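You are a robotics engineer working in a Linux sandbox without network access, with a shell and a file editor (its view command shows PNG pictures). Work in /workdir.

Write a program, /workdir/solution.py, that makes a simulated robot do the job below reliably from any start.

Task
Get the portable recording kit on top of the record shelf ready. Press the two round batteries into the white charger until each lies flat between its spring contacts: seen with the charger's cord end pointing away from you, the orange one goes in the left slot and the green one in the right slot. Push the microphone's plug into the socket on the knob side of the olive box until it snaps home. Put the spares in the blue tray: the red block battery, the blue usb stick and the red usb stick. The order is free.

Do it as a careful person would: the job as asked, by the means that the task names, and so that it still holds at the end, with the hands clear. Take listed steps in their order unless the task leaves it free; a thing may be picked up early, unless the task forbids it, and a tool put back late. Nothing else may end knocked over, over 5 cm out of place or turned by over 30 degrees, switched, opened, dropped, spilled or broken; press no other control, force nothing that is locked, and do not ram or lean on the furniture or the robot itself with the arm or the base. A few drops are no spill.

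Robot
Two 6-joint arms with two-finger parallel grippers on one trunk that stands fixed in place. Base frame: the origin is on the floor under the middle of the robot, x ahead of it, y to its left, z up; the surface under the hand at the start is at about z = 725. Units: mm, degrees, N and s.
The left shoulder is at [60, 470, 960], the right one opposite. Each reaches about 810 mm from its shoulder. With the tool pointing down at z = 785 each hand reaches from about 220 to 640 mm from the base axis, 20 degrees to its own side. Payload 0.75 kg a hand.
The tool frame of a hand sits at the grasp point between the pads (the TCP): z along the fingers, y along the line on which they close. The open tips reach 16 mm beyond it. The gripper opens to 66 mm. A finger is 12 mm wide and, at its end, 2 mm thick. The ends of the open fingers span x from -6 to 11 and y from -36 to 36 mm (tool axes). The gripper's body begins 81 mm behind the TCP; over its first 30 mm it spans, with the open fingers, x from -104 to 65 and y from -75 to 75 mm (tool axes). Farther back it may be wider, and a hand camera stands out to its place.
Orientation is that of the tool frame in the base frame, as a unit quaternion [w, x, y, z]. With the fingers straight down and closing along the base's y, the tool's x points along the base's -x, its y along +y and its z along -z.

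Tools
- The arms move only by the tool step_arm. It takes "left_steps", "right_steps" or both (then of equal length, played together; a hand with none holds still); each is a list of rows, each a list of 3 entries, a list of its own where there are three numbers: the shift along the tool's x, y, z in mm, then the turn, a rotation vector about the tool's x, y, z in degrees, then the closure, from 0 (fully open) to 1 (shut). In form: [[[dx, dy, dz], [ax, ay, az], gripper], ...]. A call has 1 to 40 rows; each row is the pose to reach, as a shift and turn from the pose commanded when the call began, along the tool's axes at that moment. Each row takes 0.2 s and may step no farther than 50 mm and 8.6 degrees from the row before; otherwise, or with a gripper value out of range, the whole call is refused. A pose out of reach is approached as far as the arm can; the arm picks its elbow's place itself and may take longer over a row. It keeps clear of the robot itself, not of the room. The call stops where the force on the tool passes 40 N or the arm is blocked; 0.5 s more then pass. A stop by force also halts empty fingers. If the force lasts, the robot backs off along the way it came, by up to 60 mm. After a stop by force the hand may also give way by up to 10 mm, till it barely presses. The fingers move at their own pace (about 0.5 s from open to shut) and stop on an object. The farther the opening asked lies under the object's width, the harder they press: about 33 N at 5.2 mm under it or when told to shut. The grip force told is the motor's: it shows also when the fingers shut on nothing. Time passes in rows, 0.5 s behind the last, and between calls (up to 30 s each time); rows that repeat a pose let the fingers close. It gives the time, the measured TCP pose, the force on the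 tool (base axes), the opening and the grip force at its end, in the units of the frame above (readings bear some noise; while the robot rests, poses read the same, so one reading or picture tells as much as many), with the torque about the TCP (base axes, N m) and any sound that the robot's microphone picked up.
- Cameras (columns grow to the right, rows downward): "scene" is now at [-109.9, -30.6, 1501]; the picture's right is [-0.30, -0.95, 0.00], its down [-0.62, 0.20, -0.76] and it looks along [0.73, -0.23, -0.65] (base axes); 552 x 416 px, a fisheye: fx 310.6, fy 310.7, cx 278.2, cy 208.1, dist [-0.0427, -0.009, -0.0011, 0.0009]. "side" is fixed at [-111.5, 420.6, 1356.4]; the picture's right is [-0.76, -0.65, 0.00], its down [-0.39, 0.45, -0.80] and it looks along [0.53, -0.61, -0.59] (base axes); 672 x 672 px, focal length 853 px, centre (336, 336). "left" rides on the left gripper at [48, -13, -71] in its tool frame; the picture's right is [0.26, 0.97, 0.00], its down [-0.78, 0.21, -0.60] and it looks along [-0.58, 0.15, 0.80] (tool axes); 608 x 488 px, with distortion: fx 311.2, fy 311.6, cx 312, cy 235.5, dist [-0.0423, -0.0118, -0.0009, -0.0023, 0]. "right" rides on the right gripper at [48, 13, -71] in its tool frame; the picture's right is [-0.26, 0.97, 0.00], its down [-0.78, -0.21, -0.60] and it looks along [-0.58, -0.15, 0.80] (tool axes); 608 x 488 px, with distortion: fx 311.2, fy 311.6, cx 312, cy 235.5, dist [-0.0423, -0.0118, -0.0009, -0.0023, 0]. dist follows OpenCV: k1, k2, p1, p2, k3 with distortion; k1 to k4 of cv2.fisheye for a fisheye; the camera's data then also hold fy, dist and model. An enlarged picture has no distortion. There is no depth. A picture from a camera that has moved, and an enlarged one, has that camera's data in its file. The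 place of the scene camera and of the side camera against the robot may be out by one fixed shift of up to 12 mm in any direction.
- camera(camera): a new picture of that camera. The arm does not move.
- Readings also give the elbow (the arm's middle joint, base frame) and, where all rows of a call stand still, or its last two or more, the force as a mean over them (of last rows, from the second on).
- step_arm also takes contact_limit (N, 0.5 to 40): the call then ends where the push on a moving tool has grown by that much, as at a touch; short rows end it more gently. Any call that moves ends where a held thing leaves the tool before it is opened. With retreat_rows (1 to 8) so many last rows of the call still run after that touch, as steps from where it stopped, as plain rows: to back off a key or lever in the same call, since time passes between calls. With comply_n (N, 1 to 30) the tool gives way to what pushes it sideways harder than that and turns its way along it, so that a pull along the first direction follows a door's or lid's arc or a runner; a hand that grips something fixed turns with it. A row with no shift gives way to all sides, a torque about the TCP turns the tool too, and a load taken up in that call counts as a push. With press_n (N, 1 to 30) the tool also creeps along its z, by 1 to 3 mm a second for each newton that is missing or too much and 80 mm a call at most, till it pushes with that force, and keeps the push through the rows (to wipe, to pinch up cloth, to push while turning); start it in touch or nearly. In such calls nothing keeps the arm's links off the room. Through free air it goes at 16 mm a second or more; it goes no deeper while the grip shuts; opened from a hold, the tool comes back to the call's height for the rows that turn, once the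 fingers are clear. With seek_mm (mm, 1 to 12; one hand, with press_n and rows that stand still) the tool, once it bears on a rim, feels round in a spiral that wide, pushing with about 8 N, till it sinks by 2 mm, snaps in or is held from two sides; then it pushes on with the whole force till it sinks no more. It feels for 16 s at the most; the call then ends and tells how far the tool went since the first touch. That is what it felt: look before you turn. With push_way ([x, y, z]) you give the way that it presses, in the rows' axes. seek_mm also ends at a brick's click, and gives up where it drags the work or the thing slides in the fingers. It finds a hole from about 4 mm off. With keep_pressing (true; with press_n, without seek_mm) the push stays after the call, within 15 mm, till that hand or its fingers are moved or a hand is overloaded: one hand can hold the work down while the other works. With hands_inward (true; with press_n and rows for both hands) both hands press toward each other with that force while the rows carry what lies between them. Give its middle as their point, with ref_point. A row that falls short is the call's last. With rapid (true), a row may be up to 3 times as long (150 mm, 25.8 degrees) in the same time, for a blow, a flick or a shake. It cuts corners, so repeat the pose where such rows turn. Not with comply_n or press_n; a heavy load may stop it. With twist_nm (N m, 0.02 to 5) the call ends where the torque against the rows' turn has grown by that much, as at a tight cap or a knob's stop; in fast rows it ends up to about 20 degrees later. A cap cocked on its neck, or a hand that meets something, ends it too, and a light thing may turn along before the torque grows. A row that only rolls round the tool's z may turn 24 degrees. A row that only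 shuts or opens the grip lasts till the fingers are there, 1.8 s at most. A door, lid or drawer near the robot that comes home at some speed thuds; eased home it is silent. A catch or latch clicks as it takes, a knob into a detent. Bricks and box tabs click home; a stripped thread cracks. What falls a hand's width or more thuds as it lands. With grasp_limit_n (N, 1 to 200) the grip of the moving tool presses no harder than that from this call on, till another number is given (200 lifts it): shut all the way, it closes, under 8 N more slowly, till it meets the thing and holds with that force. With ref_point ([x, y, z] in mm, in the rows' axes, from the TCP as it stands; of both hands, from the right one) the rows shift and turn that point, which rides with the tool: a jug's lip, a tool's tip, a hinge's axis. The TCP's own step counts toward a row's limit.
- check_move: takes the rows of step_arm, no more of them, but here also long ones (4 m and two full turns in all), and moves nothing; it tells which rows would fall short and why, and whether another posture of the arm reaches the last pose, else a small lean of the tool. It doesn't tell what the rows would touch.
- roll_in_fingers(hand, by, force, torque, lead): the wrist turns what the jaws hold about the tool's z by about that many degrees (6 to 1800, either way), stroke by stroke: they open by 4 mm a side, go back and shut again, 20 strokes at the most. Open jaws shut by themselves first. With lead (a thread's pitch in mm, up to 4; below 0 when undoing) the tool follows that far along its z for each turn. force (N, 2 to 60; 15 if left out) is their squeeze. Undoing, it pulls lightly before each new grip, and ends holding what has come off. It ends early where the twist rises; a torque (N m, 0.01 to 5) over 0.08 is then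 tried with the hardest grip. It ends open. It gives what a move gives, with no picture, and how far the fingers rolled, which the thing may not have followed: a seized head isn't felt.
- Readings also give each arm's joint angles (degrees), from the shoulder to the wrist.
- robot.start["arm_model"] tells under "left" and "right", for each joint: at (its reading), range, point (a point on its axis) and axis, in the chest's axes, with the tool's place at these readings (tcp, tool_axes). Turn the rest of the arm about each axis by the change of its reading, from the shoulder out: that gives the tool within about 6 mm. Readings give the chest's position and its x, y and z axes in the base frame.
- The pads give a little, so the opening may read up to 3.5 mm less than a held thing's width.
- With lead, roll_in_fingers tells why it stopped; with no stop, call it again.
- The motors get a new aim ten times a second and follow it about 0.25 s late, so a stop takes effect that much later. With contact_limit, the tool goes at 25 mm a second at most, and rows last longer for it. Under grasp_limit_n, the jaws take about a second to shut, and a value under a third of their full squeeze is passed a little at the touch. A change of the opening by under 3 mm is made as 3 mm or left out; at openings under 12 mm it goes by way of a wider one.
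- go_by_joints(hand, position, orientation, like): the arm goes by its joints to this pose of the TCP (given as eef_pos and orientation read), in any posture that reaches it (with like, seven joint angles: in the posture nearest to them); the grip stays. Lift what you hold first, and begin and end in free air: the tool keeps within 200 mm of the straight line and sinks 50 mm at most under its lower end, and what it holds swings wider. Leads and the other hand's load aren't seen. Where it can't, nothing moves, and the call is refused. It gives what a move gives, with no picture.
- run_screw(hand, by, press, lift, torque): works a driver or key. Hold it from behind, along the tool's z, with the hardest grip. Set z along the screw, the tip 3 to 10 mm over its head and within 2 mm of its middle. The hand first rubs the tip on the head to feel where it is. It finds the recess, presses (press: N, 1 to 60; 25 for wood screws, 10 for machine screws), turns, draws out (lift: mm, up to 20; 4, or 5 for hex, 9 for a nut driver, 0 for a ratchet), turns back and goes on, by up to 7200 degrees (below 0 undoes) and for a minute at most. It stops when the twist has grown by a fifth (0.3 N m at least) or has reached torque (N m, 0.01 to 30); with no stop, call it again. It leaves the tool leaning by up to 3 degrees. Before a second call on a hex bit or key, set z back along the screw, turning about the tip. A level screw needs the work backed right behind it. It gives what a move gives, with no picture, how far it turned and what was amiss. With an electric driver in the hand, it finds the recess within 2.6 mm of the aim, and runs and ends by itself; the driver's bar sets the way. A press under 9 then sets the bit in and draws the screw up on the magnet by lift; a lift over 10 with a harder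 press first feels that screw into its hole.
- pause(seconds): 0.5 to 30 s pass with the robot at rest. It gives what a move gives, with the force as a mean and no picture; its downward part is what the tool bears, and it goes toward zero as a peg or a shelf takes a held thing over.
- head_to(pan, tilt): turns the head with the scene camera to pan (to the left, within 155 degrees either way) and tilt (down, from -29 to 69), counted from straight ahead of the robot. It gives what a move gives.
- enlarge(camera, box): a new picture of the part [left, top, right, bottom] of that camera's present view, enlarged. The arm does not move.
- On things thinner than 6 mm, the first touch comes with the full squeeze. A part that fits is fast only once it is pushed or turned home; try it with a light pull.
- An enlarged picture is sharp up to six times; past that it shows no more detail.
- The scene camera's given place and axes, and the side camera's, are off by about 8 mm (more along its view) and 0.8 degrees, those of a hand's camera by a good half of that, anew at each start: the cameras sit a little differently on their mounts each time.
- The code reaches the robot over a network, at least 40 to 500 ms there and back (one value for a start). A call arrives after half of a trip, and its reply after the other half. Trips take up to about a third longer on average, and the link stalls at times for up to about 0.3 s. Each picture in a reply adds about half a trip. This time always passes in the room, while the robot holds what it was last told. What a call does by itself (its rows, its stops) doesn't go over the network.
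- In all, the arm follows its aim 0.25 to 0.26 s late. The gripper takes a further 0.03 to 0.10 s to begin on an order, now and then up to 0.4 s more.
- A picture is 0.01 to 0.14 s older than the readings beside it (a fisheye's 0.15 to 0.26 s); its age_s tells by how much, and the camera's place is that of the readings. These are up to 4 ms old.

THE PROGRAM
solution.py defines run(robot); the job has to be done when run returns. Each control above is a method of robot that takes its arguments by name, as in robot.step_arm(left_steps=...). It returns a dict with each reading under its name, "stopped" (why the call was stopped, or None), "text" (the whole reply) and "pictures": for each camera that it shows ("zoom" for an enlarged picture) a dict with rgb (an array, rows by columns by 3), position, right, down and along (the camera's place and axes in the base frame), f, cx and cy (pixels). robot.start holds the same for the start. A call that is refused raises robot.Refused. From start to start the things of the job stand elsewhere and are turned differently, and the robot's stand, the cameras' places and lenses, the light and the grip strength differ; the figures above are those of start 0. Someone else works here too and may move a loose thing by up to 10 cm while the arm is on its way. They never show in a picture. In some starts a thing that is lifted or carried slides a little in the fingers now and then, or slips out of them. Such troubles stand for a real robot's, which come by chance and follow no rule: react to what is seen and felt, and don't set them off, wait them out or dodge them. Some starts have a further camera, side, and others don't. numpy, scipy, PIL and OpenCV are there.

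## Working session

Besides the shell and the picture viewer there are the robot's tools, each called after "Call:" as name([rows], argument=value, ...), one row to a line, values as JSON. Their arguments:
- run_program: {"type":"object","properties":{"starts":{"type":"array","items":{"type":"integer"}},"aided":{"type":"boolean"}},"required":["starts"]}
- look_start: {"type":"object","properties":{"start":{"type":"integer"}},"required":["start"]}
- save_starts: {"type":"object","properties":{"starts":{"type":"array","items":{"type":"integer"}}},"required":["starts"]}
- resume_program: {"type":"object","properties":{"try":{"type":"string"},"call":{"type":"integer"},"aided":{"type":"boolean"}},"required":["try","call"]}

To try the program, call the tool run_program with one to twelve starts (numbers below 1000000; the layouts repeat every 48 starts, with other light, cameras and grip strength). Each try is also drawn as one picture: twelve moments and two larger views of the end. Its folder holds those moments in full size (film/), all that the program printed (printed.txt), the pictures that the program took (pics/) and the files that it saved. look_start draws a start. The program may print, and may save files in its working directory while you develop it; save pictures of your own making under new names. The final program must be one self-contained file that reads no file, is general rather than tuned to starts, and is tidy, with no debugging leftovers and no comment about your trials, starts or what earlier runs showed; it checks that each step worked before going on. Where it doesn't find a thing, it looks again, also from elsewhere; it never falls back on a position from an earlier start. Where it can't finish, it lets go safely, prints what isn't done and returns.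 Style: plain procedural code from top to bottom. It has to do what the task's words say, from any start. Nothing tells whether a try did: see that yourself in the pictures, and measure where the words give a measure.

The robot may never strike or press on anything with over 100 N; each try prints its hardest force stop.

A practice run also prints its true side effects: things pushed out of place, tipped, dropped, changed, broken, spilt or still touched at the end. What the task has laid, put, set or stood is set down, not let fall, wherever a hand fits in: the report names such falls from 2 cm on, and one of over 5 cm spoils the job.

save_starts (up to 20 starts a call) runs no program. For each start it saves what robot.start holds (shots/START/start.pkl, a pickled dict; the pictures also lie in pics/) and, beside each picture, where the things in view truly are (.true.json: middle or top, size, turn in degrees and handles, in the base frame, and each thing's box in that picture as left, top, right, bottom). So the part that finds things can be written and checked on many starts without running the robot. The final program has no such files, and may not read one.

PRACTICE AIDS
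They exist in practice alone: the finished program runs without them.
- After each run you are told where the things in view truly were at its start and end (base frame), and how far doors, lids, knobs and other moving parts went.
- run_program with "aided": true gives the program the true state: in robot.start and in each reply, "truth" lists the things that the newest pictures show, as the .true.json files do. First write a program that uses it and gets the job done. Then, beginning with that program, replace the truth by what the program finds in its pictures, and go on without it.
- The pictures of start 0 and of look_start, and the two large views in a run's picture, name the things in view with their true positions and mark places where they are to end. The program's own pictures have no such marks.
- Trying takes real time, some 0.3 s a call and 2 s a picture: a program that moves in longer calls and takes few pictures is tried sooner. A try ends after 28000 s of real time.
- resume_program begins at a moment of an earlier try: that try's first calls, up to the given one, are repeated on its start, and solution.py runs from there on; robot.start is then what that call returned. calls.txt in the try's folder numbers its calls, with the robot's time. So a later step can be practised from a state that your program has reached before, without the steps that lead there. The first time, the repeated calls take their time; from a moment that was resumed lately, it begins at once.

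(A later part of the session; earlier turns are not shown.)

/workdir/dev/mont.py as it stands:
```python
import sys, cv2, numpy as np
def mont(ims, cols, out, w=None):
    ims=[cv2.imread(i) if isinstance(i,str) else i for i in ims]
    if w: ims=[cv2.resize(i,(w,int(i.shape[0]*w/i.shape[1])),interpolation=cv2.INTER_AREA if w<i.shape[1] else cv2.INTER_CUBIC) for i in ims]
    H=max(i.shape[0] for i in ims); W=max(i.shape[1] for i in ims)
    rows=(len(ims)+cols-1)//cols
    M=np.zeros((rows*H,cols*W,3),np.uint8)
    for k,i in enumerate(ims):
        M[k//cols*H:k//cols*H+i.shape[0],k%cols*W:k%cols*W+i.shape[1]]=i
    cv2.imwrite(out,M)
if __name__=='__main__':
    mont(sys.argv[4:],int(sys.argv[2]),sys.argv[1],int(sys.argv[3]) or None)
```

```bash
cd /workdir && cat src/f_plan.py src/g_act.py
```

```text
# ---------------------------------------------------------------- planning

GRIP = np.array([5.0, 0.0, 13.0])               # middle of the pads' ends, in the tool frame
HOVER = 45                                      # the hand takes its last look from this far back
SPARES = ["red usb stick", "blue usb stick", "block battery"]
SLOTS = {"orange battery": 18.7, "green battery": -18.7}     # to the left, seen towards the cord end
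GOALS = {**dict.fromkeys(SLOTS, "charger"), **dict.fromkeys(SPARES, "tray"), "plug": "box"}
TRAY_FLOOR = 4.0
BATTERY_TILT = 8
PIN_LENGTH = 25
SOCKET = np.array([-65.0, -63.0, -3.5])         # in the box's frame, whose y points away from the knob side


def lattice(x0, x1, y0, y1, z0, z1, step=14):
    """Points that fill a box."""
    ticks = [np.linspace(low, high, int((high - low) / step) + 2) for low, high in ((x0, x1), (y0, y1), (z0, z1))]
    return np.stack(np.meshgrid(*ticks), -1).reshape(-1, 3)


def hand_points(gap):
    """Points all over the gripper, in the tool frame, and the extra room that each should have."""
    back = np.array([0, 3, 6, 10, 15, 21, 28, 36, 44, 52, 62, 75])
    fingers = np.array([[x, side * (gap / 2 + y), 16 - b] for b in back for side in (1, -1)
                        for x in np.linspace(max(-0.5 - 0.37 * b, -23), 9.5 + 0.17 * b if b < 50 else 31, 3)
                        for y in (0, min(2 + 0.4 * b, 28))])
    body = np.r_[lattice(-22, 35, -77, 77, -100, -72), lattice(-112, -36, -27, 27, -140, -95),
                 lattice(22, 66, -27, 27, -93, -69), lattice(-42, 42, -42, 42, -230, -135, 40)]
    return np.r_[fingers, body], np.r_[(16 - fingers[:, 2]) / 20, np.full(len(body), 5.0)]


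def extent(thing):
    """Half the size of the box that holds a thing with its ends, which aren't always told apart."""
    more = {"blue usb stick": (11, 0, 0), "red usb stick": (11, 0, 0), "plug": (25, 0, 0), "block battery": (2, 0, 3)}
    return thing["size"] / 2 + more.get(thing["name"], 0)


def obstacles(world, *left_out):
    """Boxes (middles, axes, half sizes) round the wall and the things on the shelf."""
    boxes = [world["wall"]]
    for name, thing in world["things"].items():
        if name in left_out:
            continue
        if name == "tray":
            pieces = [((0, side * 41.5, 0), (65, 1.5, 7)) for side in (1, -1)]
            pieces += [((side * 64, 0, 0), (1.5, 42.5, 7)) for side in (1, -1)]
        elif name == "charger":
            pieces = [((0, 0, -4.5), (58, 38, 10)), ((44, 0, 0), (10.5, 36, 14.5)), ((-37.5, 0, 0), (18, 36, 11.5))]
        elif name == "box":
            pieces = [((0, 0, 0), (89, 62, 27)), ((-30, -71, -3), (10, 10, 10)), ((50, -71, 2), (10, 10, 10))]
        else:
            pieces = [((0, 0, 0), extent(thing))]
        boxes += [(thing["position"] + thing["rotation"] @ middle, thing["rotation"], half) for middle, half in pieces]
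    return [np.array(column, float) for column in zip(*boxes)]


def within(thing, point):
    """A point in a thing's own frame."""
    return (point - thing["position"]) @ thing["rotation"]


def gaps(points, boxes):
    """For each box, point and axis of the box: how far the point lies outside it."""
    middles, axes, halves = boxes
    return np.abs((points - middles[:, None]) @ axes) - halves[:, None]


def room(position, rotation, gap, boxes):
    """The least distance between the hand in a pose and the boxes."""
    points, extra = hand_points(gap)
    return (gaps(points @ rotation.T + position, boxes).max(2) - extra).min()


def pose_cost(arm, position, rotation, gap, boxes):
    """How awkward it is to work in a pose and to come to it along the fingers; None if that can't be done."""
    q = posture(arm, position, rotation, 1)
    if q is None:
        return None
    back = position - HOVER * rotation[:, 2]
    free = min(room(point, rotation, gap, boxes) for point in (position, (position + back) / 2, back))
    if free < -1.5 or any(posture(arm, point, rotation) is None for point in (back, position + 25 * UP)):
        return None
    lean = np.degrees(np.arcsin(rotation[2, 0]))
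    return (max(0, 6 - free) ** 2 + max(0, 50 - q[2]) / 2 + 2 * max(0, q[1] - 64) + max(0, 30 - q[4]) / 4 + max(0, q[4] - 105) / 3
            + max(0, abs(q[5]) - 140) / 5 + (lean + 8) ** 2 / 100)


def in_hand(thing, position, rotation):
    """A thing in the frame of the tool that closes on it; the pads centre it and square it up."""
    facing = rotation.T @ thing["rotation"]
    across = np.abs(facing[1]).argmax()
    axis = facing[:, across] * np.sign(facing[1, across])
    swivel = np.degrees(np.cross(axis, [0, 1, 0]))
    return dict(thing, position=(thing["position"] - position) @ rotation * [1, 0, 1], rotation=turn(swivel) @ facing,
                width=thing["size"][across], skew=np.linalg.norm(swivel))


def carried(load, position, rotation):
    """A held thing in the base frame."""
    return dict(load, position=position + rotation @ load["position"], rotation=rotation @ load["rotation"])


def holding(load, position, rotation):
    """The tool pose that brings a held thing to a pose."""
    tool = rotation @ load["rotation"].T
    return position - tool @ load["position"], tool


def grasps(world, thing, skews=(0,)):
    """Ways to take a thing, the best first. A skewed grasp reaches farther; the pads then turn the thing."""
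    boxes, (length, _, tall), ways = obstacles(world, thing["name"]), thing["size"], []
    # How far under the thing's middle the fingertips go.
    depth = 3.5 if thing["name"] in SLOTS else 4.0 if thing["name"] == "plug" else min(tall / 2 - 1.5, 20 - tall / 2)
    middle = thing["position"] - thing["rotation"][:, 0] * (5 if thing["name"] == "plug" else 0)
    turns = (0,) if thing["name"] == "plug" else (0, 90, 180, 270) if tall > length else (0, 180)
    leans = (20, 25, 15) if thing["name"] == "plug" else (-20, -10, 0, 8, 15, 20, 25, 30, 35, 40)
    for arm, quarter, skew, lean in product(world["arms"], turns, skews, leans):
        rotation = fingers_down(heading(thing["rotation"][:, 0]) + quarter + skew, lean)
        position = middle - rotation @ GRIP
        position[2] = middle[2] - depth - (slab(-0.5, 9.5, 0, 0, 16, 16) @ rotation[2]).min()
        load, options = in_hand(thing, position, rotation), []
        for play in (14, 8):
            gap = load["width"] + play + abs(skew) / 3
            cost = pose_cost(arm, position, rotation, gap, boxes)
            if cost is not None:
                options.append((cost + (14 - play) / 2 + skew ** 2 / 30, gap))
        if options:
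            cost, gap = min(options)
            ways.append(dict(cost=cost, arm=arm, position=position, rotation=rotation, gap=gap, load=load))
    return sorted(ways, key=lambda way: way["cost"])


def slot_pose(world, name, flip=0, along=0.0, above=0.0, tilt=0.0):
    """A battery's pose in its slot, shifted towards the cord end and raised, with that end tilted down."""
    charger = world["things"]["charger"]
    return (charger["position"] + charger["rotation"] @ [6.8 + along, SLOTS[name], 10.5 + above],
            charger["rotation"] @ turn([0, tilt, 0]) @ spin(flip))


def tray_places(world, load):
    """Poses (cost, position, rotation) in the tray that are clear of its walls and of what lies in it."""
    tray, half, places = world["things"]["tray"], extent(load), []
    boxes = obstacles(world, load["name"])
    spots = lattice(-48, 48, -24, 24, 0, 0, 6.1)[::2]
    for yaw in range(0, 360, 15):
        rotation = tray["rotation"] @ spin(yaw)
        reach = np.abs(spin(yaw)) @ half
        outline = lattice(-half[0], half[0], -half[1], half[1], 0, 0, 8)[::2] @ rotation.T
        for spot in spots[np.all(np.abs(spots) + reach < [58, 35.5, 99], axis=1)]:
            position = tray["position"] + tray["rotation"] @ spot + UP * (TRAY_FLOOR - 7 + load["size"][2] / 2)
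            points = (outline + position) * [1, 1, 0] + UP * (tray["position"][2] - 2)
            free = gaps(points, boxes).max(2).min()
            if free > 3:
                # Things are kept towards the ends and square to the tray, which leaves room for the others.
                crowding = (60 - abs(spot[0]) + reach[0] / 2) / 6 + abs(wrap(yaw, 90)) / 10
                places.append((crowding * (load["name"] != SPARES[-1]) + max(0, 9 - free), position, rotation))
    return places


def free_places(world, load, near):
    """Poses (cost, position, rotation) on bare shelf."""
    boxes, places = obstacles(world, load["name"]), []
    for row, column in np.argwhere(world["bare"][::12, ::12]) * 12:
        position = np.r_[MAP_CORNER + [2 * column, 2 * row], world["shelf"] + load["size"][2] / 2]
        tray = world["things"]["tray"]
        if gaps(position[None], boxes)[..., :2].max(2).min() > 42 and np.linalg.norm(position - tray["position"]) > 60:
            places += [(np.linalg.norm(position - near) / 20, position, spin(yaw)) for yaw in range(0, 360, 30)]
    return places


def goal_places(world, load):
    name = load["name"]
    if name in SLOTS:
        return [(0, *slot_pose(world, name, flip, tilt=BATTERY_TILT)) for flip in (0, 180)]
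    if name == "plug":
        return [(0, *plug_pose(world, PIN_LENGTH))]
    return tray_places(world, load)


def placings(world, arm, load, places):
    """Yields the ways in which an arm can bring what it holds to these places, roughly the best first."""
    boxes, ways = obstacles(world, load["name"]), []
    for cost, position, rotation in places:
        pose = holding(load, position, rotation)
        stretch = np.linalg.norm(to_wrist(arm, *pose))
        if stretch < 600:
            ways.append(dict(cost=cost, guess=cost + max(0, stretch - 565) / 3, pose=pose, position=position,
                             rotation=rotation))
    ways.sort(key=lambda way: way["guess"])
    for first in range(0, min(len(ways), 200), 20):
        batch = [(pose_cost(arm, *way["pose"], load["width"] + 7, boxes), way) for way in ways[first:first + 20]]
        yield from sorted((dict(way, cost=way["cost"] + cost) for cost, way in batch if cost is not None),
                          key=lambda way: way["cost"])


def direct_plan(world, thing, ways):
    """The best of these grasps from which the same arm can bring the thing to its goal, or None."""
    best, places = None, goal_places(world, thing)
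    for grasp in ways if places else []:
        if best and grasp["cost"] + min(place[0] for place in places) > best["cost"] - 1:
            break
        way = next(placings(world, grasp["arm"], grasp["load"], places), None)
        if way and (best is None or grasp["cost"] + way["cost"] < best["cost"]):
            best = dict(grasp, cost=grasp["cost"] + way["cost"], relay=None)
    return best


def plan(world, name):
    """How to take a thing: straight to its goal, or first to a place from where that can be done better."""
    thing = world["things"][name]
    ways = grasps(world, thing)
    if not ways or ways[0]["cost"] > 30:
        ways = grasps(world, thing, (0, -10, 10, -20, 20, -30, 30))
    best = direct_plan(world, thing, ways)
    goal = world["things"][GOALS[name]]
    places = free_places(world, thing, (thing["position"] + goal["position"]) / 2)
    for grasp in ways[:3]:
        if best and best["cost"] < grasp["cost"] + 40:
            break
        for way in islice(placings(world, grasp["arm"], grasp["load"], places), 24):
            there = dict(thing, position=way["position"], rotation=way["rotation"])
            onward = direct_plan(world, there, grasps(world, there))
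            cost = grasp["cost"] + way["cost"] + onward["cost"] + 10 if onward else np.inf
            if onward and (best is None or cost < best["cost"]):
                best = dict(grasp, cost=cost, relay=(0, way["position"], way["rotation"]))
    return best


def plug_pose(world, depth):
    """The plug's pose with its pin this deep in the socket."""
    box = world["things"]["box"]
    rotation = box["rotation"] @ spin(90)
    return box["position"] + box["rotation"] @ SOCKET + rotation[:, 0] * (depth - 43), rotation


def map_shelf(views, shelf):
    """The places where the shelf is bare for a good way round, and a box for the wall behind its far edge."""
    wood = cv2.morphologyEx(top_view(views, "bare", shelf), cv2.MORPH_OPEN, np.ones((5, 5), np.uint8))
    outline = max(cv2.findContours(wood, cv2.RETR_EXTERNAL, cv2.CHAIN_APPROX_NONE)[0], key=cv2.contourArea)
    corners = MAP_CORNER + 2 * cv2.boxPoints(cv2.minAreaRect(outline))
    first, second = corners[np.argsort(corners[:, 0])[2:]]
    axes = spin(wrap(heading(second - first) - 90, 180))
    wall = (np.r_[(first + second) / 2, shelf] + axes[:, 0] * 110, axes, (100, 900, 900))
    wood = cv2.morphologyEx(wood, cv2.MORPH_CLOSE, np.ones((3, 3), np.uint8))
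    return cv2.erode(wood, cv2.getStructuringElement(cv2.MORPH_ELLIPSE, (41, 41)), borderValue=0), wall


# ---------------------------------------------------------------- moving about

def at(arm, point):
    """Where a point of the tool frame is."""
    position, rotation = tool_pose(arm)
    return position + rotation @ point


def home_in(arm, point, goal, tolerance, tries):
    """Brings a point of the tool frame to a place, in small steps."""
    for _ in range(tries):
        miss = goal - at(arm, point)
        if np.linalg.norm(miss) < tolerance:
            break
        nudge(arm, 0.8 * miss, point)


def detour(world, arm, q, boxes):
    """How far the hand and its load must go up, and back from the wall, to pass safely in a posture."""
    position, rotation = tool_pose(arm, q)
    points = hand_points(arm["gap"])[0]
    if arm["load"]:
        corners = lattice(-1, 1, -1, 1, -1, 1, 1.5) * extent(arm["load"])
        points = np.r_[points, corners @ arm["load"]["rotation"].T + arm["load"]["position"]]
    points = points @ rotation.T + position
    outside = gaps(points, boxes)
    tops = boxes[0][:, 2] + (np.abs(boxes[1][:, 2]) * boxes[2]).sum(1)
    ground = np.where(outside[1:, :, :2].max(2) < 20, tops[1:, None], 0).max(0, initial=world["shelf"] + 14)
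    return max(0, (ground + 16 - points[:, 2]).max()), max(0, 6 - outside[0, :, 0].min())


def travel(world, arm, position, rotation):
    """Goes to a pose, low over the shelf but clear of the things on it. The other arm makes way first."""
    goal = posture(arm, position, rotation)
    if goal is None:
        raise Failed("a pose is out of reach")
    for other in world["arms"]:
        if other is not arm and not other["parked"]:
            withdraw(world, other)
    if arm["adrift"]:
        anchor(arm)
    arm["parked"], start, origin = False, arm["q"], tool_pose(arm)[0]
    boxes = obstacles(world, arm["load"]["name"] if arm["load"] else None)
    count = int(max(np.linalg.norm(position - origin) / 22, np.abs(goal - start).max() / 5)) + 3
    postures = [start + (goal - start) * share for share in gentle(count)]
    poses = [tool_pose(arm, q) for q in postures]
    needs = np.array([detour(world, arm, q, boxes) for q in postures])
    heights = np.array([pose[0][2] for pose in poses])
    # The way goes no lower than the straight line, and rises and sinks gradually.
    lifts = np.maximum(needs[:, 0], np.interp(gentle(count), [0, 1], [origin[2], position[2]]) - heights)
    slope = 8 * np.abs(np.subtract.outer(range(count + 1), range(count + 1)))
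    lifts, backs = (np.maximum(need - slope, 0).max(1) for need in (lifts, needs[:, 1]))
    path = [start]
    for q, (point, facing), lift, back in zip(postures, poses, lifts, backs):
        shifted = inverse(arm, point + lift * UP - back * world["wall"][1][:, 0], facing, q + arm["offset"])
        raised = q + lift / forward(arm, q)[2][2, 1] * np.array([0, 1, 0, 0, -1, 0])
        path.append(raised if shifted is None or np.abs(shifted - q).max() > 30 else shifted - arm["offset"])
    rise, sink = (np.linspace(a, b, int(np.abs(b - a).max() / 1.5) + 2)[1:] for a, b in (path[:2], (path[-1], goal)))
    follow(arm, list(rise) + path[2:] + list(sink))


def withdraw(world, arm):
    """Takes an empty hand up and out of the way."""
    if tool_pose(arm)[0][2] < world["shelf"] + 120:
        travel(world, arm, np.array([330.0, 330 * arm["side"], world["shelf"] + 200]), fingers_down(-20 * arm["side"]))
    park(arm)


def viewpoint(world, arm, target, height, yaw, slant):
    """A tool pose from which the camera sees a place over the fingers, or None. It looks `slant` off the vertical."""
    rotation = fingers_down(yaw, slant - 18)
    camera = target + height * (UP - np.tan(np.radians(slant)) * spin(yaw)[:, 0])
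    position = camera - rotation @ arm["mount"][0]
    if posture(arm, position, rotation, 2) is None or room(position, rotation, 66, obstacles(world)) < 10:
        return None
    return position, rotation


def look_over(world, arm, target, count, height=200):
    """Up to so many views of a place, from different sides."""
    views, bearing = [], heading(target - arm["points"][1])
    for side in (0, 45, -45, 80, -80):
        poses = (viewpoint(world, arm, target, height, bearing + side, slant) for slant in (15, 25, 35, 45))
        pose = next((pose for pose in poses if pose), None)
        if pose and len(views) < count:
            travel(world, arm, *pose)
            if not arm["load"]:
                set_gap(arm, 66)
            views.append(look(arm))
    return views


def nearest_arm(world, position):
    return min(world["arms"], key=lambda arm: np.linalg.norm(position - arm["points"][1]))


# ---------------------------------------------------------------- keeping track of things

def convincing(thing):
    least = 0.45 if thing["name"] in SPARES or thing["name"] in SLOTS else 0.33
    return thing["score"] > least and thing["doubt"] < 1


def note(world, thing):
    world["things"][thing["name"]] = thing
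    world["unsure"].discard(thing["name"])


def settled(world, views, thing):
    """A small thing that turns up within the tray lies on the tray's floor."""
    tray = world["things"].get("tray")
    if tray and thing["name"] in GOALS and np.all(np.abs(within(tray, thing["position"]))[:2] < [60, 38]):
        height = world["shelf"] + TRAY_FLOOR + thing["size"][2] / 2
        if thing["position"][2] < height - 1:
            return fit(views, dict(thing, position=np.r_[thing["position"][:2], height]))
    return thing


def mistaken(world, thing):
    """Whether a fit lies on another thing of the same colour, which fits there about as well."""
    return any(other["name"] != thing["name"] and other["seed"][0] == thing["seed"][0]
               and other["name"] not in world["unsure"] and other["score"] > thing["score"] - 0.15
               and np.linalg.norm((other["position"] - thing["position"])[:2]) < 14
               for other in world["things"].values())


def identify(world, views, name, raised=False):
    """Looks for a thing anywhere in some views, on the shelf or raised on others; tells whether it was found."""
    fits = []
    for level in (4, 12, 24, 52) if raised else (0,):
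        fits += locate(views, name, world["shelf"] + level, LOOSE if raised else LEVEL)
    fits = [settled(world, views, thing) for thing in fits if thing["score"] > 0.25]
    fits = [thing for thing in fits if convincing(thing) and not mistaken(world, thing)]
    if fits:
        thing = max(fits, key=lambda thing: thing["score"])
        if name == "box" and thing["rotation"][0, 1] < 0:         # its outline is the same both ways round
            thing["rotation"] = thing["rotation"] @ spin(180)
        note(world, thing)
    return bool(fits)


def confirm(world, views, name):
    """Refines a thing's pose if the views show it near its known place, and tells whether they do."""
    fits = [fit(views, world["things"][name], reaches) for reaches in ((4, 2.5, 1.5), (10, 7, 4, 2.5, 1.5))]
    thing = max(fits, key=lambda thing: thing["score"])
    if convincing(thing):
        note(world, thing)
    return convincing(thing)


def search(world, name, arm=None):
    """Looks for a thing round its last known place, and then all over the shelf."""
    old, views = world["things"].get(name), []
    world["unsure"].add(name)
    if old:
        arm = arm or nearest_arm(world, old["position"])
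        target = np.r_[old["position"][:2], world["shelf"] + old["size"][2] / 2]
        views = look_over(world, arm, target, 2, 135 if arm["load"] else 200)
        if views and (confirm(world, views, name) or identify(world, views, name)):
            return
        if arm["load"]:
            raise Failed(f"the {name} was not seen")
        if views and name in GOALS and identify(world, views, name, raised=True):
            return
    for arm in world["arms"]:
        for back, aside in ((380, 50), (380, 280), (200, 170)):
            target = np.array([world["wall"][0][0] - back, aside * arm["side"], world["shelf"]])
            views += look_over(world, arm, target, 1, 260)
    if not (identify(world, views, name) or name in GOALS and identify(world, views, name, raised=True)):
        raise Failed(f"the {name} was not found")


def still_held(world, arm):
    """Whether the hand has its load. One that has slipped out is noted as lying somewhere below."""
    load = arm["load"]
    if load and arm["gap"] < load["width"] - 4.5:
        thing, arm["load"] = carried(load, *tool_pose(arm)), None
        thing["position"][2] = world["shelf"] + thing["size"][2] / 2
        world["things"][load["name"]] = dict(thing, rotation=spin(heading(thing["rotation"][:, 0])))
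        world["unsure"].add(load["name"])
    return arm["load"] is not None


def check_load(world, arm, views):
    """Makes sure that the hand still holds its load, and measures how it lies between the fingers."""
    load = arm["load"]
    if not still_held(world, arm):
        raise Failed(f"the {load['name']} slipped out of the hand")
    position, rotation = tool_pose(arm)
    freedom = (3, 0.3, 2, 1 + load["skew"], 8, 1 + load["skew"])
    fits = [fit(views, carried(load, position, rotation), reaches + (2.5, 1.5, 1), freedom, rotation)
            for reaches in ((4,), (10, 7, 4))]
    thing = fits[int(fits[1]["score"] > fits[0]["score"] + 0.05)]
    if thing["score"] > 0.3:
        arm["load"] = dict(thing, position=(thing["position"] - position) @ rotation,
                           rotation=rotation.T @ thing["rotation"])


# ---------------------------------------------------------------- taking and setting down

def backed_off(position, rotation):
    return position - HOVER * rotation[:, 2], rotation


def grip(world, name, way):
    """Closes on a thing by a planned grasp. Tells False if a last look shows the thing to lie elsewhere."""
    arm, before = way["arm"], world["things"][name]
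    if way["gap"] < arm["gap"]:
        set_gap(arm, way["gap"])
    travel(world, arm, *backed_off(way["position"], way["rotation"]))
    set_gap(arm, way["gap"])
    views = [look(arm)]
    if not (confirm(world, views, name) or identify(world, views, name)):
        raise Failed(f"the {name} is not where it was")
    thing = world["things"][name]
    swivel = wrap(heading(thing["rotation"][:, 0]) - heading(before["rotation"][:, 0]))
    if np.linalg.norm(thing["position"] - before["position"]) > 6 or abs(swivel) > 8:
        return False
    rotation = spin(swivel) @ way["rotation"]
    position = thing["position"] + spin(swivel) @ (way["position"] - before["position"])
    move(arm, position + 7 * UP, rotation, pace=9)
    home_in(arm, GRIP, position + rotation @ GRIP + 4 * UP, 1.5, 5)
    home_in(arm, GRIP, position + rotation @ GRIP, 0.9, 3)
    set_gap(arm, 0)
    load = in_hand(thing, *tool_pose(arm))
    if not -4 < arm["gap"] - load["width"] < 2.5 + load["skew"] / 2:
        set_gap(arm, max(way["gap"], arm["gap"] + 6))
        raise Failed(f"the fingers didn't close properly on the {name}")
    arm["load"] = load
    return True


def lift(arm, height=22):
    position, rotation = tool_pose(arm)
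    move(arm, position + height * UP, rotation, pace=6, learn=False)


def approach(world, arm, places, target):
    """Carries the load to just before the best of its places, and looks at both the load and the target there."""
    for _ in range(4):
        way = next(placings(world, arm, arm["load"], places()), None)
        if way is None:
            raise Failed(f"the {arm['load']['name']} can't be brought to its place")
        travel(world, arm, way["pose"][0] - 25 * way["pose"][1][:, 2] + 8 * UP, way["pose"][1])
        views = [look(arm)]
        check_load(world, arm, views)
        if target is None:
            return way["position"], way["rotation"]
        before = world["things"][target]
        if not confirm(world, views, target):
            search(world, target, arm)
        elif np.linalg.norm(world["things"][target]["position"] - before["position"]) < 8:
            after = world["things"][target]
            swivel = after["rotation"] @ before["rotation"].T
            return after["position"] + swivel @ (way["position"] - before["position"]), swivel @ way["rotation"]
    raise Failed(f"the {target} was not seen well from above")


def let_go(world, arm):
    """Opens the fingers a little and draws them off the load."""
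    relax(arm)
    position, rotation = tool_pose(arm)
    if arm["load"]:
        world["things"][arm["load"]["name"]], arm["load"] = carried(arm["load"], position, rotation), None
    set_gap(arm, arm["gap"] + 8)
    move(arm, *backed_off(position, rotation), pace=7, learn=False)


def set_down(world, arm, places, target=None):
    """Sets the load down on the shelf or in the tray, and looks where it lies."""
    position, rotation = approach(world, arm, places, target)
    load = arm["load"]
    move(arm, *holding(load, position + 8 * UP, rotation), pace=8)
    home_in(arm, load["position"], position + 4 * UP, 1.5, 3)
    home_in(arm, load["position"], position - 0.8 * UP, 1.2, 2)
    let_go(world, arm)
    world["things"][load["name"]].update(position=position, rotation=rotation)
    if not confirm(world, [look(arm)], load["name"]):
        search(world, load["name"])


def in_tray(world, name):
    thing, tray = world["things"][name], world["things"]["tray"]
    reach = np.abs(tray["rotation"].T @ thing["rotation"]) @ thing["size"] / 2
    return np.all(np.abs(within(tray, thing["position"]))[:2] + reach[:2] < [64.5, 42])


# ---------------------------------------------------------------- the batteries

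def seat_battery(world, arm):
    """Lowers the battery into its slot, its end first against the contact at the cord end, and presses it flat."""
    name = arm["load"]["name"]
    _, rotation = approach(world, arm, lambda: goal_places(world, arm["load"]), "charger")
    load = arm["load"]
    move(arm, *holding(load, slot_pose(world, name, along=-2, above=18)[0], rotation), pace=6)
    for along, above, tolerance, tries in ((-2, 15, 1.0, 5), (-1.5, 9, 1.0, 3), (2.5, 5.5, 1.0, 2), (2, -1, 1.5, 2)):
        home_in(arm, load["position"], slot_pose(world, name, along=along, above=above)[0], tolerance, tries)
    bear(arm, load["position"], -6 * UP)
    let_go(world, arm)
    views = [look(arm)]
    views += look_over(world, arm, slot_pose(world, name)[0], 1, 130)
    if not (confirm(world, views, "charger") and check_battery(world, views, name)):
        raise Failed(f"the {name} was not seen on the charger")


def check_battery(world, views, name):
    """Measures how a battery lies in its slot, and tells whether the views show it there at all."""
    old = world["things"][name]
    flip = 0 if old["rotation"][:, 0] @ world["things"]["charger"]["rotation"][:, 0] > 0 else 180
    position, rotation = slot_pose(world, name, flip)
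    # The white charger shines on the battery's flanks, so that less of them shows the colour.
    sleeve = dict(old, position=position, rotation=rotation, parts=[(old["seed"][0], ("sleeve", -24.3, 12.5, 6.3))])
    flat = fit(views, sleeve, (3, 2, 1.5), (2, 2, 0.3, 0.01, 0.5, 2), rotation)
    free = fit(views, sleeve, (8, 5, 2.5, 1.5), (10, 10, 10, 0.01, 20, 20), rotation)
    thing = free if free["score"] > flat["score"] + 0.08 else flat
    if thing["score"] > 0.4:
        note(world, dict(thing, parts=old["parts"]))
    return thing["score"] > 0.4


def in_slot(world, name):
    thing = world["things"][name]
    position, rotation = slot_pose(world, name)
    along, aside, above = (thing["position"] - position) @ rotation
    return abs(along) < 3.5 and abs(aside) < 3 and -4 < above < 2.2 and abs(thing["rotation"][2, 0]) < 0.08
```

```bash
cd /workdir && cat src/h_plug.py src/i_run.py; cat dev/main.py dev/full.py dev/build.sh
```

```text
# ---------------------------------------------------------------- the plug

NOSE = np.array([18.0, 0.0, 0.0])               # front of the plug's body, in its own frame


def snapped(world):
    return any("snap" in arm["sounds"] for arm in world["arms"])


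def box_is_backed(world):
    box = world["things"]["box"]
    return "backed" in world and abs(within(box, world["backed"])[1]) < 8


def back_the_box(world, arm):
    """Slides the light box back until the wall holds it, so that it can take the push of the plug."""
    tip = np.array([0.0, 0.0, 16.0])
    search(world, "box", arm)
    box = world["things"]["box"]
    world.setdefault("home", box["position"])
    way = box["rotation"][:, 1]
    rotation = fingers_down(heading(way), 30)
    start = box["position"] + box["rotation"] @ [5, -64, 6] - rotation @ tip
    set_gap(arm, 0)
    travel(world, arm, start - 35 * way + 15 * UP, rotation)
    move(arm, start - 10 * way, rotation, pace=8)
    home_in(arm, tip, start - 8 * way + rotation @ tip, 1.5, 3)
    to_edge = max(0, int(gaps(box["position"][None], obstacles(world))[0, 0, 0]) - 76)
    move(arm, start + to_edge * way, rotation, pace=4, learn=False)
    reached = [(tool_pose(arm)[0] - start) @ way]
    for distance in range(to_edge + 4, to_edge + 60, 4):
        move(arm, start + distance * way, rotation, pace=99, learn=False)
        reached.append((tool_pose(arm)[0] - start) @ way)
        if distance - reached[-1] > 9 and reached[-1] - reached[-3:][0] < 2.5:
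            break
    else:
        raise Failed("no wall was felt behind the box")
    relax(arm)
    move(arm, tool_pose(arm)[0] - 35 * way + 15 * UP, rotation, pace=8, learn=False)
    world["things"]["box"] = dict(box, position=box["position"] + reached[-1] * way)
    search(world, "box", arm)
    world["backed"] = world["things"]["box"]["position"]


def aim_plug(world, arm):
    """Holds the plug before the socket, a little to one side, and measures both through the fingers' gap."""
    position, rotation = holding(arm["load"], *plug_pose(world, -18))
    move(arm, position + rotation[:, 1] * 3 * np.sign(arm["mount"][0][1]), rotation, pace=6, learn=False)
    box, (_, facing) = world["things"]["box"], plug_pose(world, 0)
    mouth = box["position"] + box["rotation"] @ SOCKET
    views = [look(arm), look_closer(arm, plug_pose(world, 0)[0] + facing @ NOSE, 150)]
    check_load(world, arm, views)
    fits = [fit(views[1:], dict(SOCKET_MODEL, position=mouth + facing @ [ahead, aside, 0], rotation=facing),
                (4, 2.5, 1.5, 1, 0.6), (5, 5, 0.01, 0.01, 0.01, 0.01), facing)
            for ahead in (0, -7, 7) for aside in (0, -4, 4)]
    socket = max(fits, key=lambda thing: thing["score"])
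    if socket["score"] < 0.45:
        raise Failed("the socket was not seen")
    box["position"] = box["position"] + socket["position"] - mouth


def push_plug(world, arm, raised):
    """Guides the pin into the socket until the box stands firm, and then pushes hard."""
    load, (position, rotation) = arm["load"], plug_pose(world, 0)
    position, way = position + raised * UP, rotation[:, 0]
    nose, line = load["position"] + load["rotation"] @ NOSE, position + rotation @ NOSE
    move(arm, *holding(load, position - 8 * way, rotation), pace=4)
    for depth in (-4, 4, 12, 18):
        home_in(arm, nose, line + depth * way, 1.0, 3)
    depths = []
    while len(depths) < 3 or depths[-1] - depths[-3] > 1.2 or depths[-1] < PIN_LENGTH - 6:
        depths.append((at(arm, nose) - line) @ way)
        if depths[-1] > PIN_LENGTH + 14 or len(depths) > 14:
            world.pop("backed")
            raise Failed("the box doesn't stand firm")
        nudge(arm, 0.7 * (line + (depths[-1] + 3) * way - at(arm, nose)), nose, learn=False)
    bear(arm, nose, 21 * way - 3.5 * UP)


def plug_in(world, arm):
    """Pushes the held plug home. Its height shows least well in the pictures, so further pushes vary that."""
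    position, rotation = plug_pose(world, -32)
    travel(world, arm, *holding(arm["load"], position + 10 * UP, rotation))
    for raised in (0, 0, 2.5, -2.5, 5):
        aim_plug(world, arm)
        push_plug(world, arm, raised)
        if snapped(world):
            return
    raise Failed("the plug didn't snap home")


def draw_box_back(world, arm):
    """Draws the box to its own place by the plug, which also tries the plug's hold."""
    box, (position, rotation) = world["things"]["box"], tool_pose(arm)
    way = box["rotation"][:, 1]
    move(arm, position + (within(box, world["home"])[1] - 4) * way, rotation, pace=4, learn=False)
    box["position"] = box["position"] + (tool_pose(arm)[0] - position) * [1, 1, 0]
    let_go(world, arm)
    check_plug(world, look_over(world, arm, (box["position"] + plug_pose(world, 0)[0]) / 2, 2))


def check_plug(world, views):
    """Finds the box in the views, and makes sure that the plug sits in its socket."""
    if not (confirm(world, views, "box") or identify(world, views, "box")):
        search(world, "box")
    position, rotation = plug_pose(world, PIN_LENGTH)
    body = dict(world["things"]["plug"], position=position, rotation=rotation)
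    plug = fit(views, dict(body, parts=body["parts"][:1]), (6, 4, 2.5, 1.5), (5, 5, 1, 0.01, 2, 5), rotation)
    note(world, dict(plug, parts=body["parts"]))
    if plug["score"] < 0.25 and identify(world, views, "plug"):
        for arm in world["arms"]:
            arm["sounds"] = ""


def plugged(world):
    return snapped(world) and np.linalg.norm(world["things"]["box"]["position"] - world["home"]) < 30


# ---------------------------------------------------------------- the job

def get_bearings(world):
    """Calibrates the arms and finds the things."""
    views = survey(world["arms"], 0)
    try:
        world["shelf"] = calibrate(world["arms"], views)
    except Failed as trouble:
        print(trouble)
        views = survey(world["arms"], np.array([25, -50, -10]))
        world["shelf"] = calibrate(world["arms"], views)
    for view in views:
        view["wood"] = view["arm"]["wood"]
    world["bare"], world["wall"] = map_shelf(views, world["shelf"])
    for name in MODELS:
        identify(world, views, name)


def is_done(world, name):
    if world["unsure"] & {name, GOALS[name]}:
        return False
    return in_slot(world, name) if name in SLOTS else in_tray(world, name) if name in SPARES else plugged(world)


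def next_move(world, names):
    """The first of these things that can be taken well, else the least awkward one. The plug waits for the others.

    A thing whose place is in doubt comes first, with no plan.
    """
    for name in names:
        if world["unsure"] & {name, GOALS[name]}:
            return name, None
    options = []
    for rank, name in enumerate(names):
        way = plan(world, name) if name != "plug" or not options else None
        if way:
            options.append((way["cost"] + 6 * rank - 15 * (name == SPARES[0]), rank, name, way))
            if options[-1][0] < 24:
                break
    return min(options)[2:] if options else (names[0], None)


def find_again(world, name):
    """Looks for a thing and for its goal."""
    if not world["unsure"] & {name, GOALS[name]}:
        raise Failed(f"there is no way to take the {name}")
    if GOALS[name] in world["unsure"]:
        search(world, GOALS[name])
    if name == "plug" and snapped(world):
        check_plug(world, look_over(world, nearest_arm(world, world["home"]), plug_pose(world, PIN_LENGTH)[0], 2))
    elif name in world["unsure"]:
        search(world, name)


def bring(world, name, way):
    """Takes one thing and brings it to its goal, or to a place from where that can be done."""
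    arm = way["arm"]
    if name == "plug" and not snapped(world) and not box_is_backed(world):
        back_the_box(world, arm)
    elif not grip(world, name, way):
        print(f"the {name} has been moved")
    elif name == "plug" and snapped(world):
        draw_box_back(world, arm)
    else:
        lift(arm)
        if way["relay"]:
            set_down(world, arm, lambda: [way["relay"]])
        elif name in SLOTS:
            seat_battery(world, arm)
        elif name in SPARES:
            set_down(world, arm, lambda: tray_places(world, arm["load"]), "tray")
        else:
            plug_in(world, arm)
            draw_box_back(world, arm)


def put_aside(world, arm):
    """Sets the load down on bare shelf nearby."""
    lift(arm, 10)
    if arm["load"]["name"] == "plug":
        position, rotation = tool_pose(arm)
        move(arm, position - 45 * world["things"]["box"]["rotation"][:, 1], rotation, pace=8, learn=False)
    load, here = arm["load"], carried(arm["load"], *tool_pose(arm))
    set_down(world, arm, lambda: [(cost + np.linalg.norm(turn_of(rotation @ here["rotation"].T)) / 10, point, rotation)
                                  for cost, point, rotation in free_places(world, load, here["position"])])


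def lower(world, arm):
    """Lowers the load until it rests on whatever is below."""
    position, rotation = tool_pose(arm)
    above = at(arm, arm["load"]["position"])[2] - arm["load"]["size"][2] / 2 - world["shelf"]
    for depth in np.arange(4, above + 4, 4):
        move(arm, position - depth * UP, rotation, pace=99, learn=False)
        if tool_pose(arm)[0][2] > position[2] - depth + 9:
            break


def recover(world):
    """After a step has gone wrong: frees the hands without letting anything fall, and takes them off the shelf."""
    for arm in world["arms"]:
        if arm["parked"]:
            continue
        attempt(world, relax, arm)
        for way_out in (put_aside, lower):
            if still_held(world, arm) and not (arm["load"]["name"] == "plug" and snapped(world)):
                attempt(world, way_out, world, arm)
        if arm["load"] or tool_pose(arm)[0][2] < world["shelf"] + 45:
            attempt(world, let_go, world, arm)


def attempt(world, step, *arguments):
    """Runs a step and tells whether it worked."""
    try:
        step(*arguments)
    except (Failed, world["robot"].Refused) as trouble:
        print(trouble)
        return False
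    return True


def review(world):
    """Looks once more at what has been put into the charger and the tray."""
    for goal in ("charger", "tray"):
        names = [name for name in GOALS if GOALS[name] == goal and is_done(world, name)]
        if names:
            place = world["things"][goal]["position"]
            views = look_over(world, nearest_arm(world, place), place, 2, 160)
            world["unsure"].update(names + [goal])
            if confirm(world, views, goal):
                for name in names:
                    (check_battery if name in SLOTS else confirm)(world, views, name)


def work(world, tries):
    """Goes on until each thing is at its goal or has used up its tries."""
    while names := [name for name in GOALS if tries[name] and not is_done(world, name)]:
        name, way = next_move(world, names)
        tries[name] -= 1
        if not (attempt(world, bring, world, name, way) if way else attempt(world, find_again, world, name)):
            tries[name] = max(0, tries[name] - 1)
            recover(world)
            world["unsure"].update([name, GOALS[name]])


def run(robot):
    arms = [make_arm(robot, name) for name in ("left", "right")]
    world = dict(robot=robot, arms=arms, things={}, unsure=set(MODELS))
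    if attempt(world, get_bearings, world):
        tries = dict.fromkeys(GOALS, 16)
        work(world, tries)
        attempt(world, review, world)
        work(world, tries)
        for arm in arms:
            if not arm["parked"]:
                attempt(world, withdraw, world, arm)
    undone = [f"the {name} is not in the {goal}" for name, goal in GOALS.items() if not is_done(world, name)]
    print("Not done: " + "; ".join(undone) if undone else "The recording kit is ready.")
import sys,time,traceback,os
sys.path.insert(0,'/workdir/dev')
import kit
from show import *
from hook import Spy,slim,slimarm,dump
S=dict(n=0,views=[],base=0,tr=[],pic=0)
class Rob(Spy):
    def __getattr__(s,n):
        f=getattr(s.r,n)
        def g(**k):
            r=f(**k);S['n']+=1;S['t']=r.get('t',S.get('t'))
            if r.get('truth'): S['tr']=r['truth']
            if r.get('stopped') or r.get('heard'): print('   #',S['n'],n,r.get('stopped'),r.get('heard'))
            return r
        return g
def wrap_fn(name,after=None,before=None):
    f=getattr(kit,name)
    def g(*a,**k):
        if before: before(*a,**k)
        r=f(*a,**k)
        if after: after(r,*a,**k)
        return r
    setattr(kit,name,g)
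def e(t):
    try: return err(t,S['tr'])
    except Exception: return None
def show(views,things,tag):
    for v in views[:3]:
        im=draw(v,things);cv2.putText(im,'%d %s'%(S['n'],tag),(8,24),0,.8,(0,255,255),2);cv2.imwrite('v%03d.jpg'%S['pic'],im);S['pic']+=1
def on_view(v,*a):
    d=slim(v);d['wood']=v.get('wood');d['n']=S['n'];d['truth']=S['tr'];d['load']=v['arm']['load'];S['views'].append(d)
wrap_fn('look',on_view);wrap_fn('look_closer',on_view)
def on_confirm(r,w,views,name,*a,**k):
    t=w['things'].get(name)
    print('  ',S['n'],'see',name,r,'%.2f %.2f'%(t.get('score',0),t.get('doubt',0)) if t else '',t['position'] if t else '',e(t) if t else '')
    if len(views)<22: show(views,[t] if t else [],name+' '+str(r))
wrap_fn('confirm',on_confirm);wrap_fn('identify',on_confirm)
def pre_load(w,arm,views): S['old']=arm['load']
def on_load(r,w,arm,views):
    l=arm['load'];t=carried(l,*tool_pose(arm))
    print('  ',S['n'],'load %.2f'%l['score'],l['position'],'moved',l['position']-S['old']['position'],turn_of(l['rotation']@S['old']['rotation'].T),'err',e(t),'gap',arm['gap']);show(views[-1:],[t],'load')
wrap_fn('check_load',on_load,pre_load)
def on_batt(r,w,views,name):
    t=w['things'][name];p,R=slot_pose(w,name);print('  ',S['n'],'slot %.2f'%t['score'],(t['position']-p)@R,round(t['rotation'][2,0],3),kit.in_slot(w,name),[(a['centre'],a['tilt']) for a in true_of(S['tr'],name)]);show(views,[t],'slot')
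wrap_fn('check_battery',on_batt)
def describe(p):
    R=p['rotation'];return '%s c%.0f y%.0f l%.0f g%.0f %s'%(p['arm']['name'][0],p['cost'],heading(np.cross(R[:,1],UP)),-np.degrees(np.arcsin(R[2,0])),p['gap'],'' if p['relay'] is None else 'RELAY '+str(p['relay'][1][:2].round()))
def snap(w):
    d=dict(w);d.pop('robot',0);d['arms']=[slimarm(a) for a in w['arms']];dump('snap%d.pkl'%S['n'],d)
def pre_bring(w,name,way): print(S['n'],'t',S.get('t'),'BRING',name,describe(way))
wrap_fn('bring',None,pre_bring)
wrap_fn('next_move',None,lambda w,n:snap(w))
for f in('plug_in','seat_battery'): wrap_fn(f,None,lambda w,arm,f=f:(snap(w),print('  ',S['n'],f)))
def tru(*keys): return [(x['centre'],x['yaw'],x['tilt']) for k in keys for x in S['tr'] if k in x['name'] and 'centre' in x]
def on_aim(r,w,arm):
    b=w['things']['box'];p,R=plug_pose(w,0);t=dict(SOCKET_MODEL,position=b['position']+b['rotation']@SOCKET,rotation=R)
    print('  ',S['n'],'socket',t['position'],tru('input socket'));show([S['zoom']],[t],'socket')
wrap_fn('aim_plug',on_aim)
wrap_fn('look_closer',lambda v,*a:S.update(zoom=v))
def pre_bear(arm,point,force):
    if abs(force[2])<5: print('  ',S['n'],'push',at(arm,point),tru('microphone plug','input socket'))
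def on_bear(r,arm,point,force):
    if abs(force[2])<5: print('  ',S['n'],'pushed',at(arm,point),tru('microphone plug','input socket'))
wrap_fn('bear',on_bear,pre_bear)
def on_plug(r,w,views):
    t=w['things']['plug'];print('  ',S['n'],'plug sits %.2f'%t['score'],e(t),kit.plugged(w));show(views,[t],'plug')
wrap_fn('check_plug',on_plug)
def load_world(robot,path):
    w=pickle.load(open(path,'rb'));S['n']=int(path.split('snap')[-1][:-4])
    w['robot']=robot;w.setdefault('unsure',set())
    for a in w['arms']: a['robot']=robot;a.setdefault('sounds','');take_readings(a,robot.start)
    for t in list(w['things'].values())+[a['load'] for a in w['arms'] if a['load']]:
        m=[k for k in MODELS[t['name']] if np.allclose(k['size'],t['size'])];t['parts']=m[0]['parts'];t['seed']=m[0]['seed']
    return w
def guarded(f,robot):
    t0=time.time()
    try: f(Rob(robot))
    except Exception: print(traceback.format_exc()[-900:])
    finally:
        print('t',S.get('t'))
        dump('views.pkl',S['views']);print('calls',S['n'],'real',round(time.time()-t0))
import sys
sys.path.insert(0,'/workdir/dev')
from main import *
import builtins,io
def run(robot):
    guarded(kit.run,robot)
#!/bin/sh
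cd /workdir; cat src/[a-z]_*.py > dev/kit.py
```

```bash
cd /workdir && cat dev/t28.py; cat dev/t21.py; cat dev/show.py dev/hook.py; ls runs/037_start5 | grep snap; ls runs/037_start9 | grep snap; grep -v '^   ' runs/037_start9/printed.txt | head -50
```

```text
from show import *
import time
def lw(path):
    w=pickle.load(open(path,'rb'));return w
w=lw('runs/037_start5/snap111.pkl')
print(w['arms'][0]['offset'],w['arms'][1]['offset'],w['arms'][0]['mount'][0],w['arms'][1]['mount'][0],w['wall'][0])
t=w['things']['red usb stick'];print(t['position'],heading(t['rotation'][:,0]))
boxes=obstacles(w,t['name'])
for arm in w['arms']:
  for skew in (0,10,20,30,40):
    out=[]
    for lean in (25,30,35,40,45):
        R=fingers_down(-skew*arm['side'],lean);p=t['position']-R@GRIP;p[2]=t['position'][2]-2.5-(slab(-0.5,9.5,0,0,16,16)@R[2]).min()
        q=posture(arm,p,R);c=pose_cost(arm,p,R,36,boxes)
        out.append('%3.0f %s room%3.0f c%s'%(np.linalg.norm(to_wrist(arm,p,R)),'--' if q is None else q[[1,2,4]].round(),room(p,R,36,boxes),None if c is None else round(c)))
    print(arm['name'],skew,' | '.join(out))
G=grasps(w,t,(0,-10,10,-20,20,-30,30));print(len(G))
for g in G[:4]: print(g['cost'],g['arm']['name'],next(placings(w,g['arm'],g['load'],goal_places(w,t)),None) is not None, len(list(islice(placings(w,g['arm'],g['load'],free_places(w,t,t['position'])),24))))
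from show import *
import json,glob,time
class R: pass
def world_of(s):
    r=R();r.start=pickle.load(open(f'/workdir/shots/{s}/start.pkl','rb'))
    arms=[make_arm(r,n) for n in('left','right')]
    tr={}
    for f in glob.glob(f'/workdir/shots/{s}/pics/*.true.json'):
        d=json.load(open(f));d=d if isinstance(d,list) else d['things']
        for t in d:
            if 'centre' in t: tr[(t['name'],tuple(t['centre']))]=t
    tr=list(tr.values());things={}
    for name in MODELS:
        L=sorted(true_of(tr,name),key=lambda t:t['centre'][0])
        t=L[-1] if name in('red usb stick','green battery') else L[0]
        off={'blue usb stick':90,'red usb stick':90,'plug':90,'charger':90}.get(name,0)
        k=MODELS[name][0]
        things[name]=dict(k,position=np.r_[t['centre'][:2],725+k['size'][2]/2],rotation=spin(t['yaw']+off))
    o=things['charger']['position']-[430,-50,0]
    bare=np.zeros((450,250),np.uint8);bare[100:400,int((90+o[0])/2):int((330+o[0])/2)]=1
    return dict(arms=arms,things=things,shelf=725.,bare=bare,wall=(np.array([628+o[0]+110,0,725]),np.eye(3),(100,900,900)))
def describe(p):
    R=p['rotation'];return '%s cost %.0f yaw %.0f lean %.0f gap %.0f %s'%(p['arm']['name'][0],p['cost'],heading(np.cross(R[:,1],UP)),-np.degrees(np.arcsin(R[2,0])),p['gap'],'' if p['relay'] is None else 'RELAY '+str(p['relay'][1][:2].round()))
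if __name__=='__main__':
  for s in range(int(sys.argv[1]),int(sys.argv[2])):
    w=world_of(s);t0=time.time();out=[]
    for name in list(SLOTS)+SPARES:
        for k in range(2):
            p=plan(w,name)
            if p is None: out.append(name[:3]+' NONE');break
            out.append(name[:3]+' '+describe(p))
            if p['relay'] is not None: w['things'][name]=dict(w['things'][name],position=p['relay'][1],rotation=p['relay'][2]);continue
            way=next(placings(w,p['arm'],p['load'],goal_places(w,p['load'])))
            w['things'][name]=dict(w['things'][name],position=way['position'],rotation=way['rotation']);break
    w['things']['box']['position']+=[66,0,0];p=plan(w,'plug');out.append('plug '+(describe(p) if p else 'NONE'))
    print(s,'%.0fs'%(time.time()-t0),' | '.join(out).replace('cost ','c').replace('yaw ','y').replace('lean ','l').replace('gap ','g'),flush=True)
import sys,pickle
sys.path.insert(0,'/workdir/dev')
from kit import *
from scipy.optimize import least_squares
from mont import mont
np.set_printoptions(precision=2,suppress=True,linewidth=200)
def fresh(v): return {k:v[k] for k in ('rgb','gap','lens','focal','centre','q','tcp','tool','place','axes','arm','tag','wood') if k in v}
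def draw(v,things=(),gamma=.7,mask=True,s=1):
    im=np.clip(255*(v['rgb'][...,::-1]/255.)**gamma,0,255).astype(np.uint8)
    im=cv2.resize(im,None,fx=s,fy=s,interpolation=cv2.INTER_CUBIC)
    if mask:
        cs=cv2.findContours((in_sight(v)<.5).astype(np.uint8),cv2.RETR_LIST,cv2.CHAIN_APPROX_NONE)[0]
        cv2.drawContours(im,[c*s for c in cs],-1,(0,0,255),1)
    for t in things:
        for cue,shape in t['parts']:
            P=part_outline(v,t,shape,1.5)[0]
            P=P[unit(P-v['place'])@v['axes'][:,2]>.58]
            for p in (to_pixels(v,P)+.5)*s-.5:
                if abs(p).max()<5000: cv2.circle(im,(int(p[0]*8),int(p[1]*8)),4,(255,0,255),-1,cv2.LINE_AA,3)
    return im
def true_of(tr,name):
    pick=lambda k:[t for t in tr if k in t['name']]
    if name in('orange battery','green battery'): return pick('rechargeable')
    return pick({'blue usb stick':'usb','red usb stick':'usb','tray':'tray','charger':'battery charger','box':'olive','plug':'microphone plug'}.get(name,name))
def err(t,tr):
    L=true_of(tr,t['name'])
    if not L: return None
    T=min(L,key=lambda a:np.linalg.norm(a['centre']-t['position']))
    off={'blue usb stick':90,'red usb stick':90,'plug':90,'charger':90}.get(t['name'],0)
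    per=360 if t['name'] in('orange battery','green battery','plug','charger') else 180
    return np.r_[t['position']-T['centre'],wrap(heading(t['rotation'][:,0])-T['yaw']-off,per)]
import pickle, numpy as np, traceback
np.set_printoptions(precision=2,suppress=True,linewidth=200)
class Spy:
    def __init__(s,robot):
        s.r=robot;s.start=robot.start;s.Refused=robot.Refused;s.log=[]
    def __getattr__(s,n):
        f=getattr(s.r,n)
        def g(**k):
            r=f(**k);s.log.append((n,k,r));return r
        return g
KEEP=('rgb','gap','lens','focal','centre','q','tcp','tool','place','axes','tag')
def slim(v):
    d={k:v[k] for k in KEEP if k in v}; d['arm']=slimarm(v['arm']); return d
def slimarm(a): return {k:v for k,v in a.items() if k not in('robot','view','reply','world')}
def dump(name,o): pickle.dump(o,open(name,'wb'))

def load_arms(robot,saved):
    from kit import take_readings
    arms=[]
    for a in saved:
        a=dict(a);a['robot']=robot;take_readings(a,robot.start);arms.append(a)
    return arms
def save_state(arms,extra=None,name='state.pkl'):
    dump(name,([slimarm(a) for a in arms],extra))
def truth(reply,name):
    return [t for t in reply.get('truth',[]) if name in t['name']]
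snap111.pkl
snap135.pkl
snap155.pkl
snap181.pkl
snap193.pkl
snap210.pkl
snap219.pkl
snap229.pkl
snap246.pkl
snap255.pkl
snap266.pkl
snap283.pkl
snap292.pkl
snap303.pkl
snap321.pkl
snap330.pkl
snap339.pkl
snap355.pkl
snap364.pkl
snap365.pkl
snap375.pkl
snap376.pkl
snap384.pkl
snap385.pkl
snap393.pkl
snap394.pkl
snap402.pkl
snap403.pkl
snap411.pkl
snap412.pkl
snap49.pkl
snap60.pkl
snap80.pkl
snap90.pkl
snap110.pkl
snap134.pkl
snap156.pkl
snap184.pkl
snap193.pkl
snap225.pkl
snap226.pkl
snap236.pkl
snap237.pkl
snap245.pkl
snap246.pkl
snap254.pkl
snap255.pkl
snap263.pkl
snap264.pkl
snap272.pkl
snap273.pkl
snap49.pkl
snap59.pkl
snap81.pkl
snap89.pkl
calibration: 57 pairs of views agree within 0.24 mm
calibration: 181 pairs of views agree within 0.21 mm
calibration: 177 pairs of views agree within 0.20 mm
49 t 91.4 BRING orange battery r c16 y3 l8 g28 
81 t 168.4 BRING green battery r c16 y94 l8 g28 
110 t 224.3 BRING blue usb stick l c6 y-180 l8 g32 
134 t 278.4 BRING block battery l c0 y173 l8 g32 
156 t 327.1 BRING plug r c4 y177 l15 g26 
184 t 389.1 BRING plug r c4 y177 l15 g26 
there is no way to take the red usb stick
there is no way to take the red usb stick
there is no way to take the red usb stick
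there is no way to take the red usb stick
there is no way to take the red usb stick
there is no way to take the red usb stick
Not done: the red usb stick is not in the tray
t 613.5
calls 290 real 885
```

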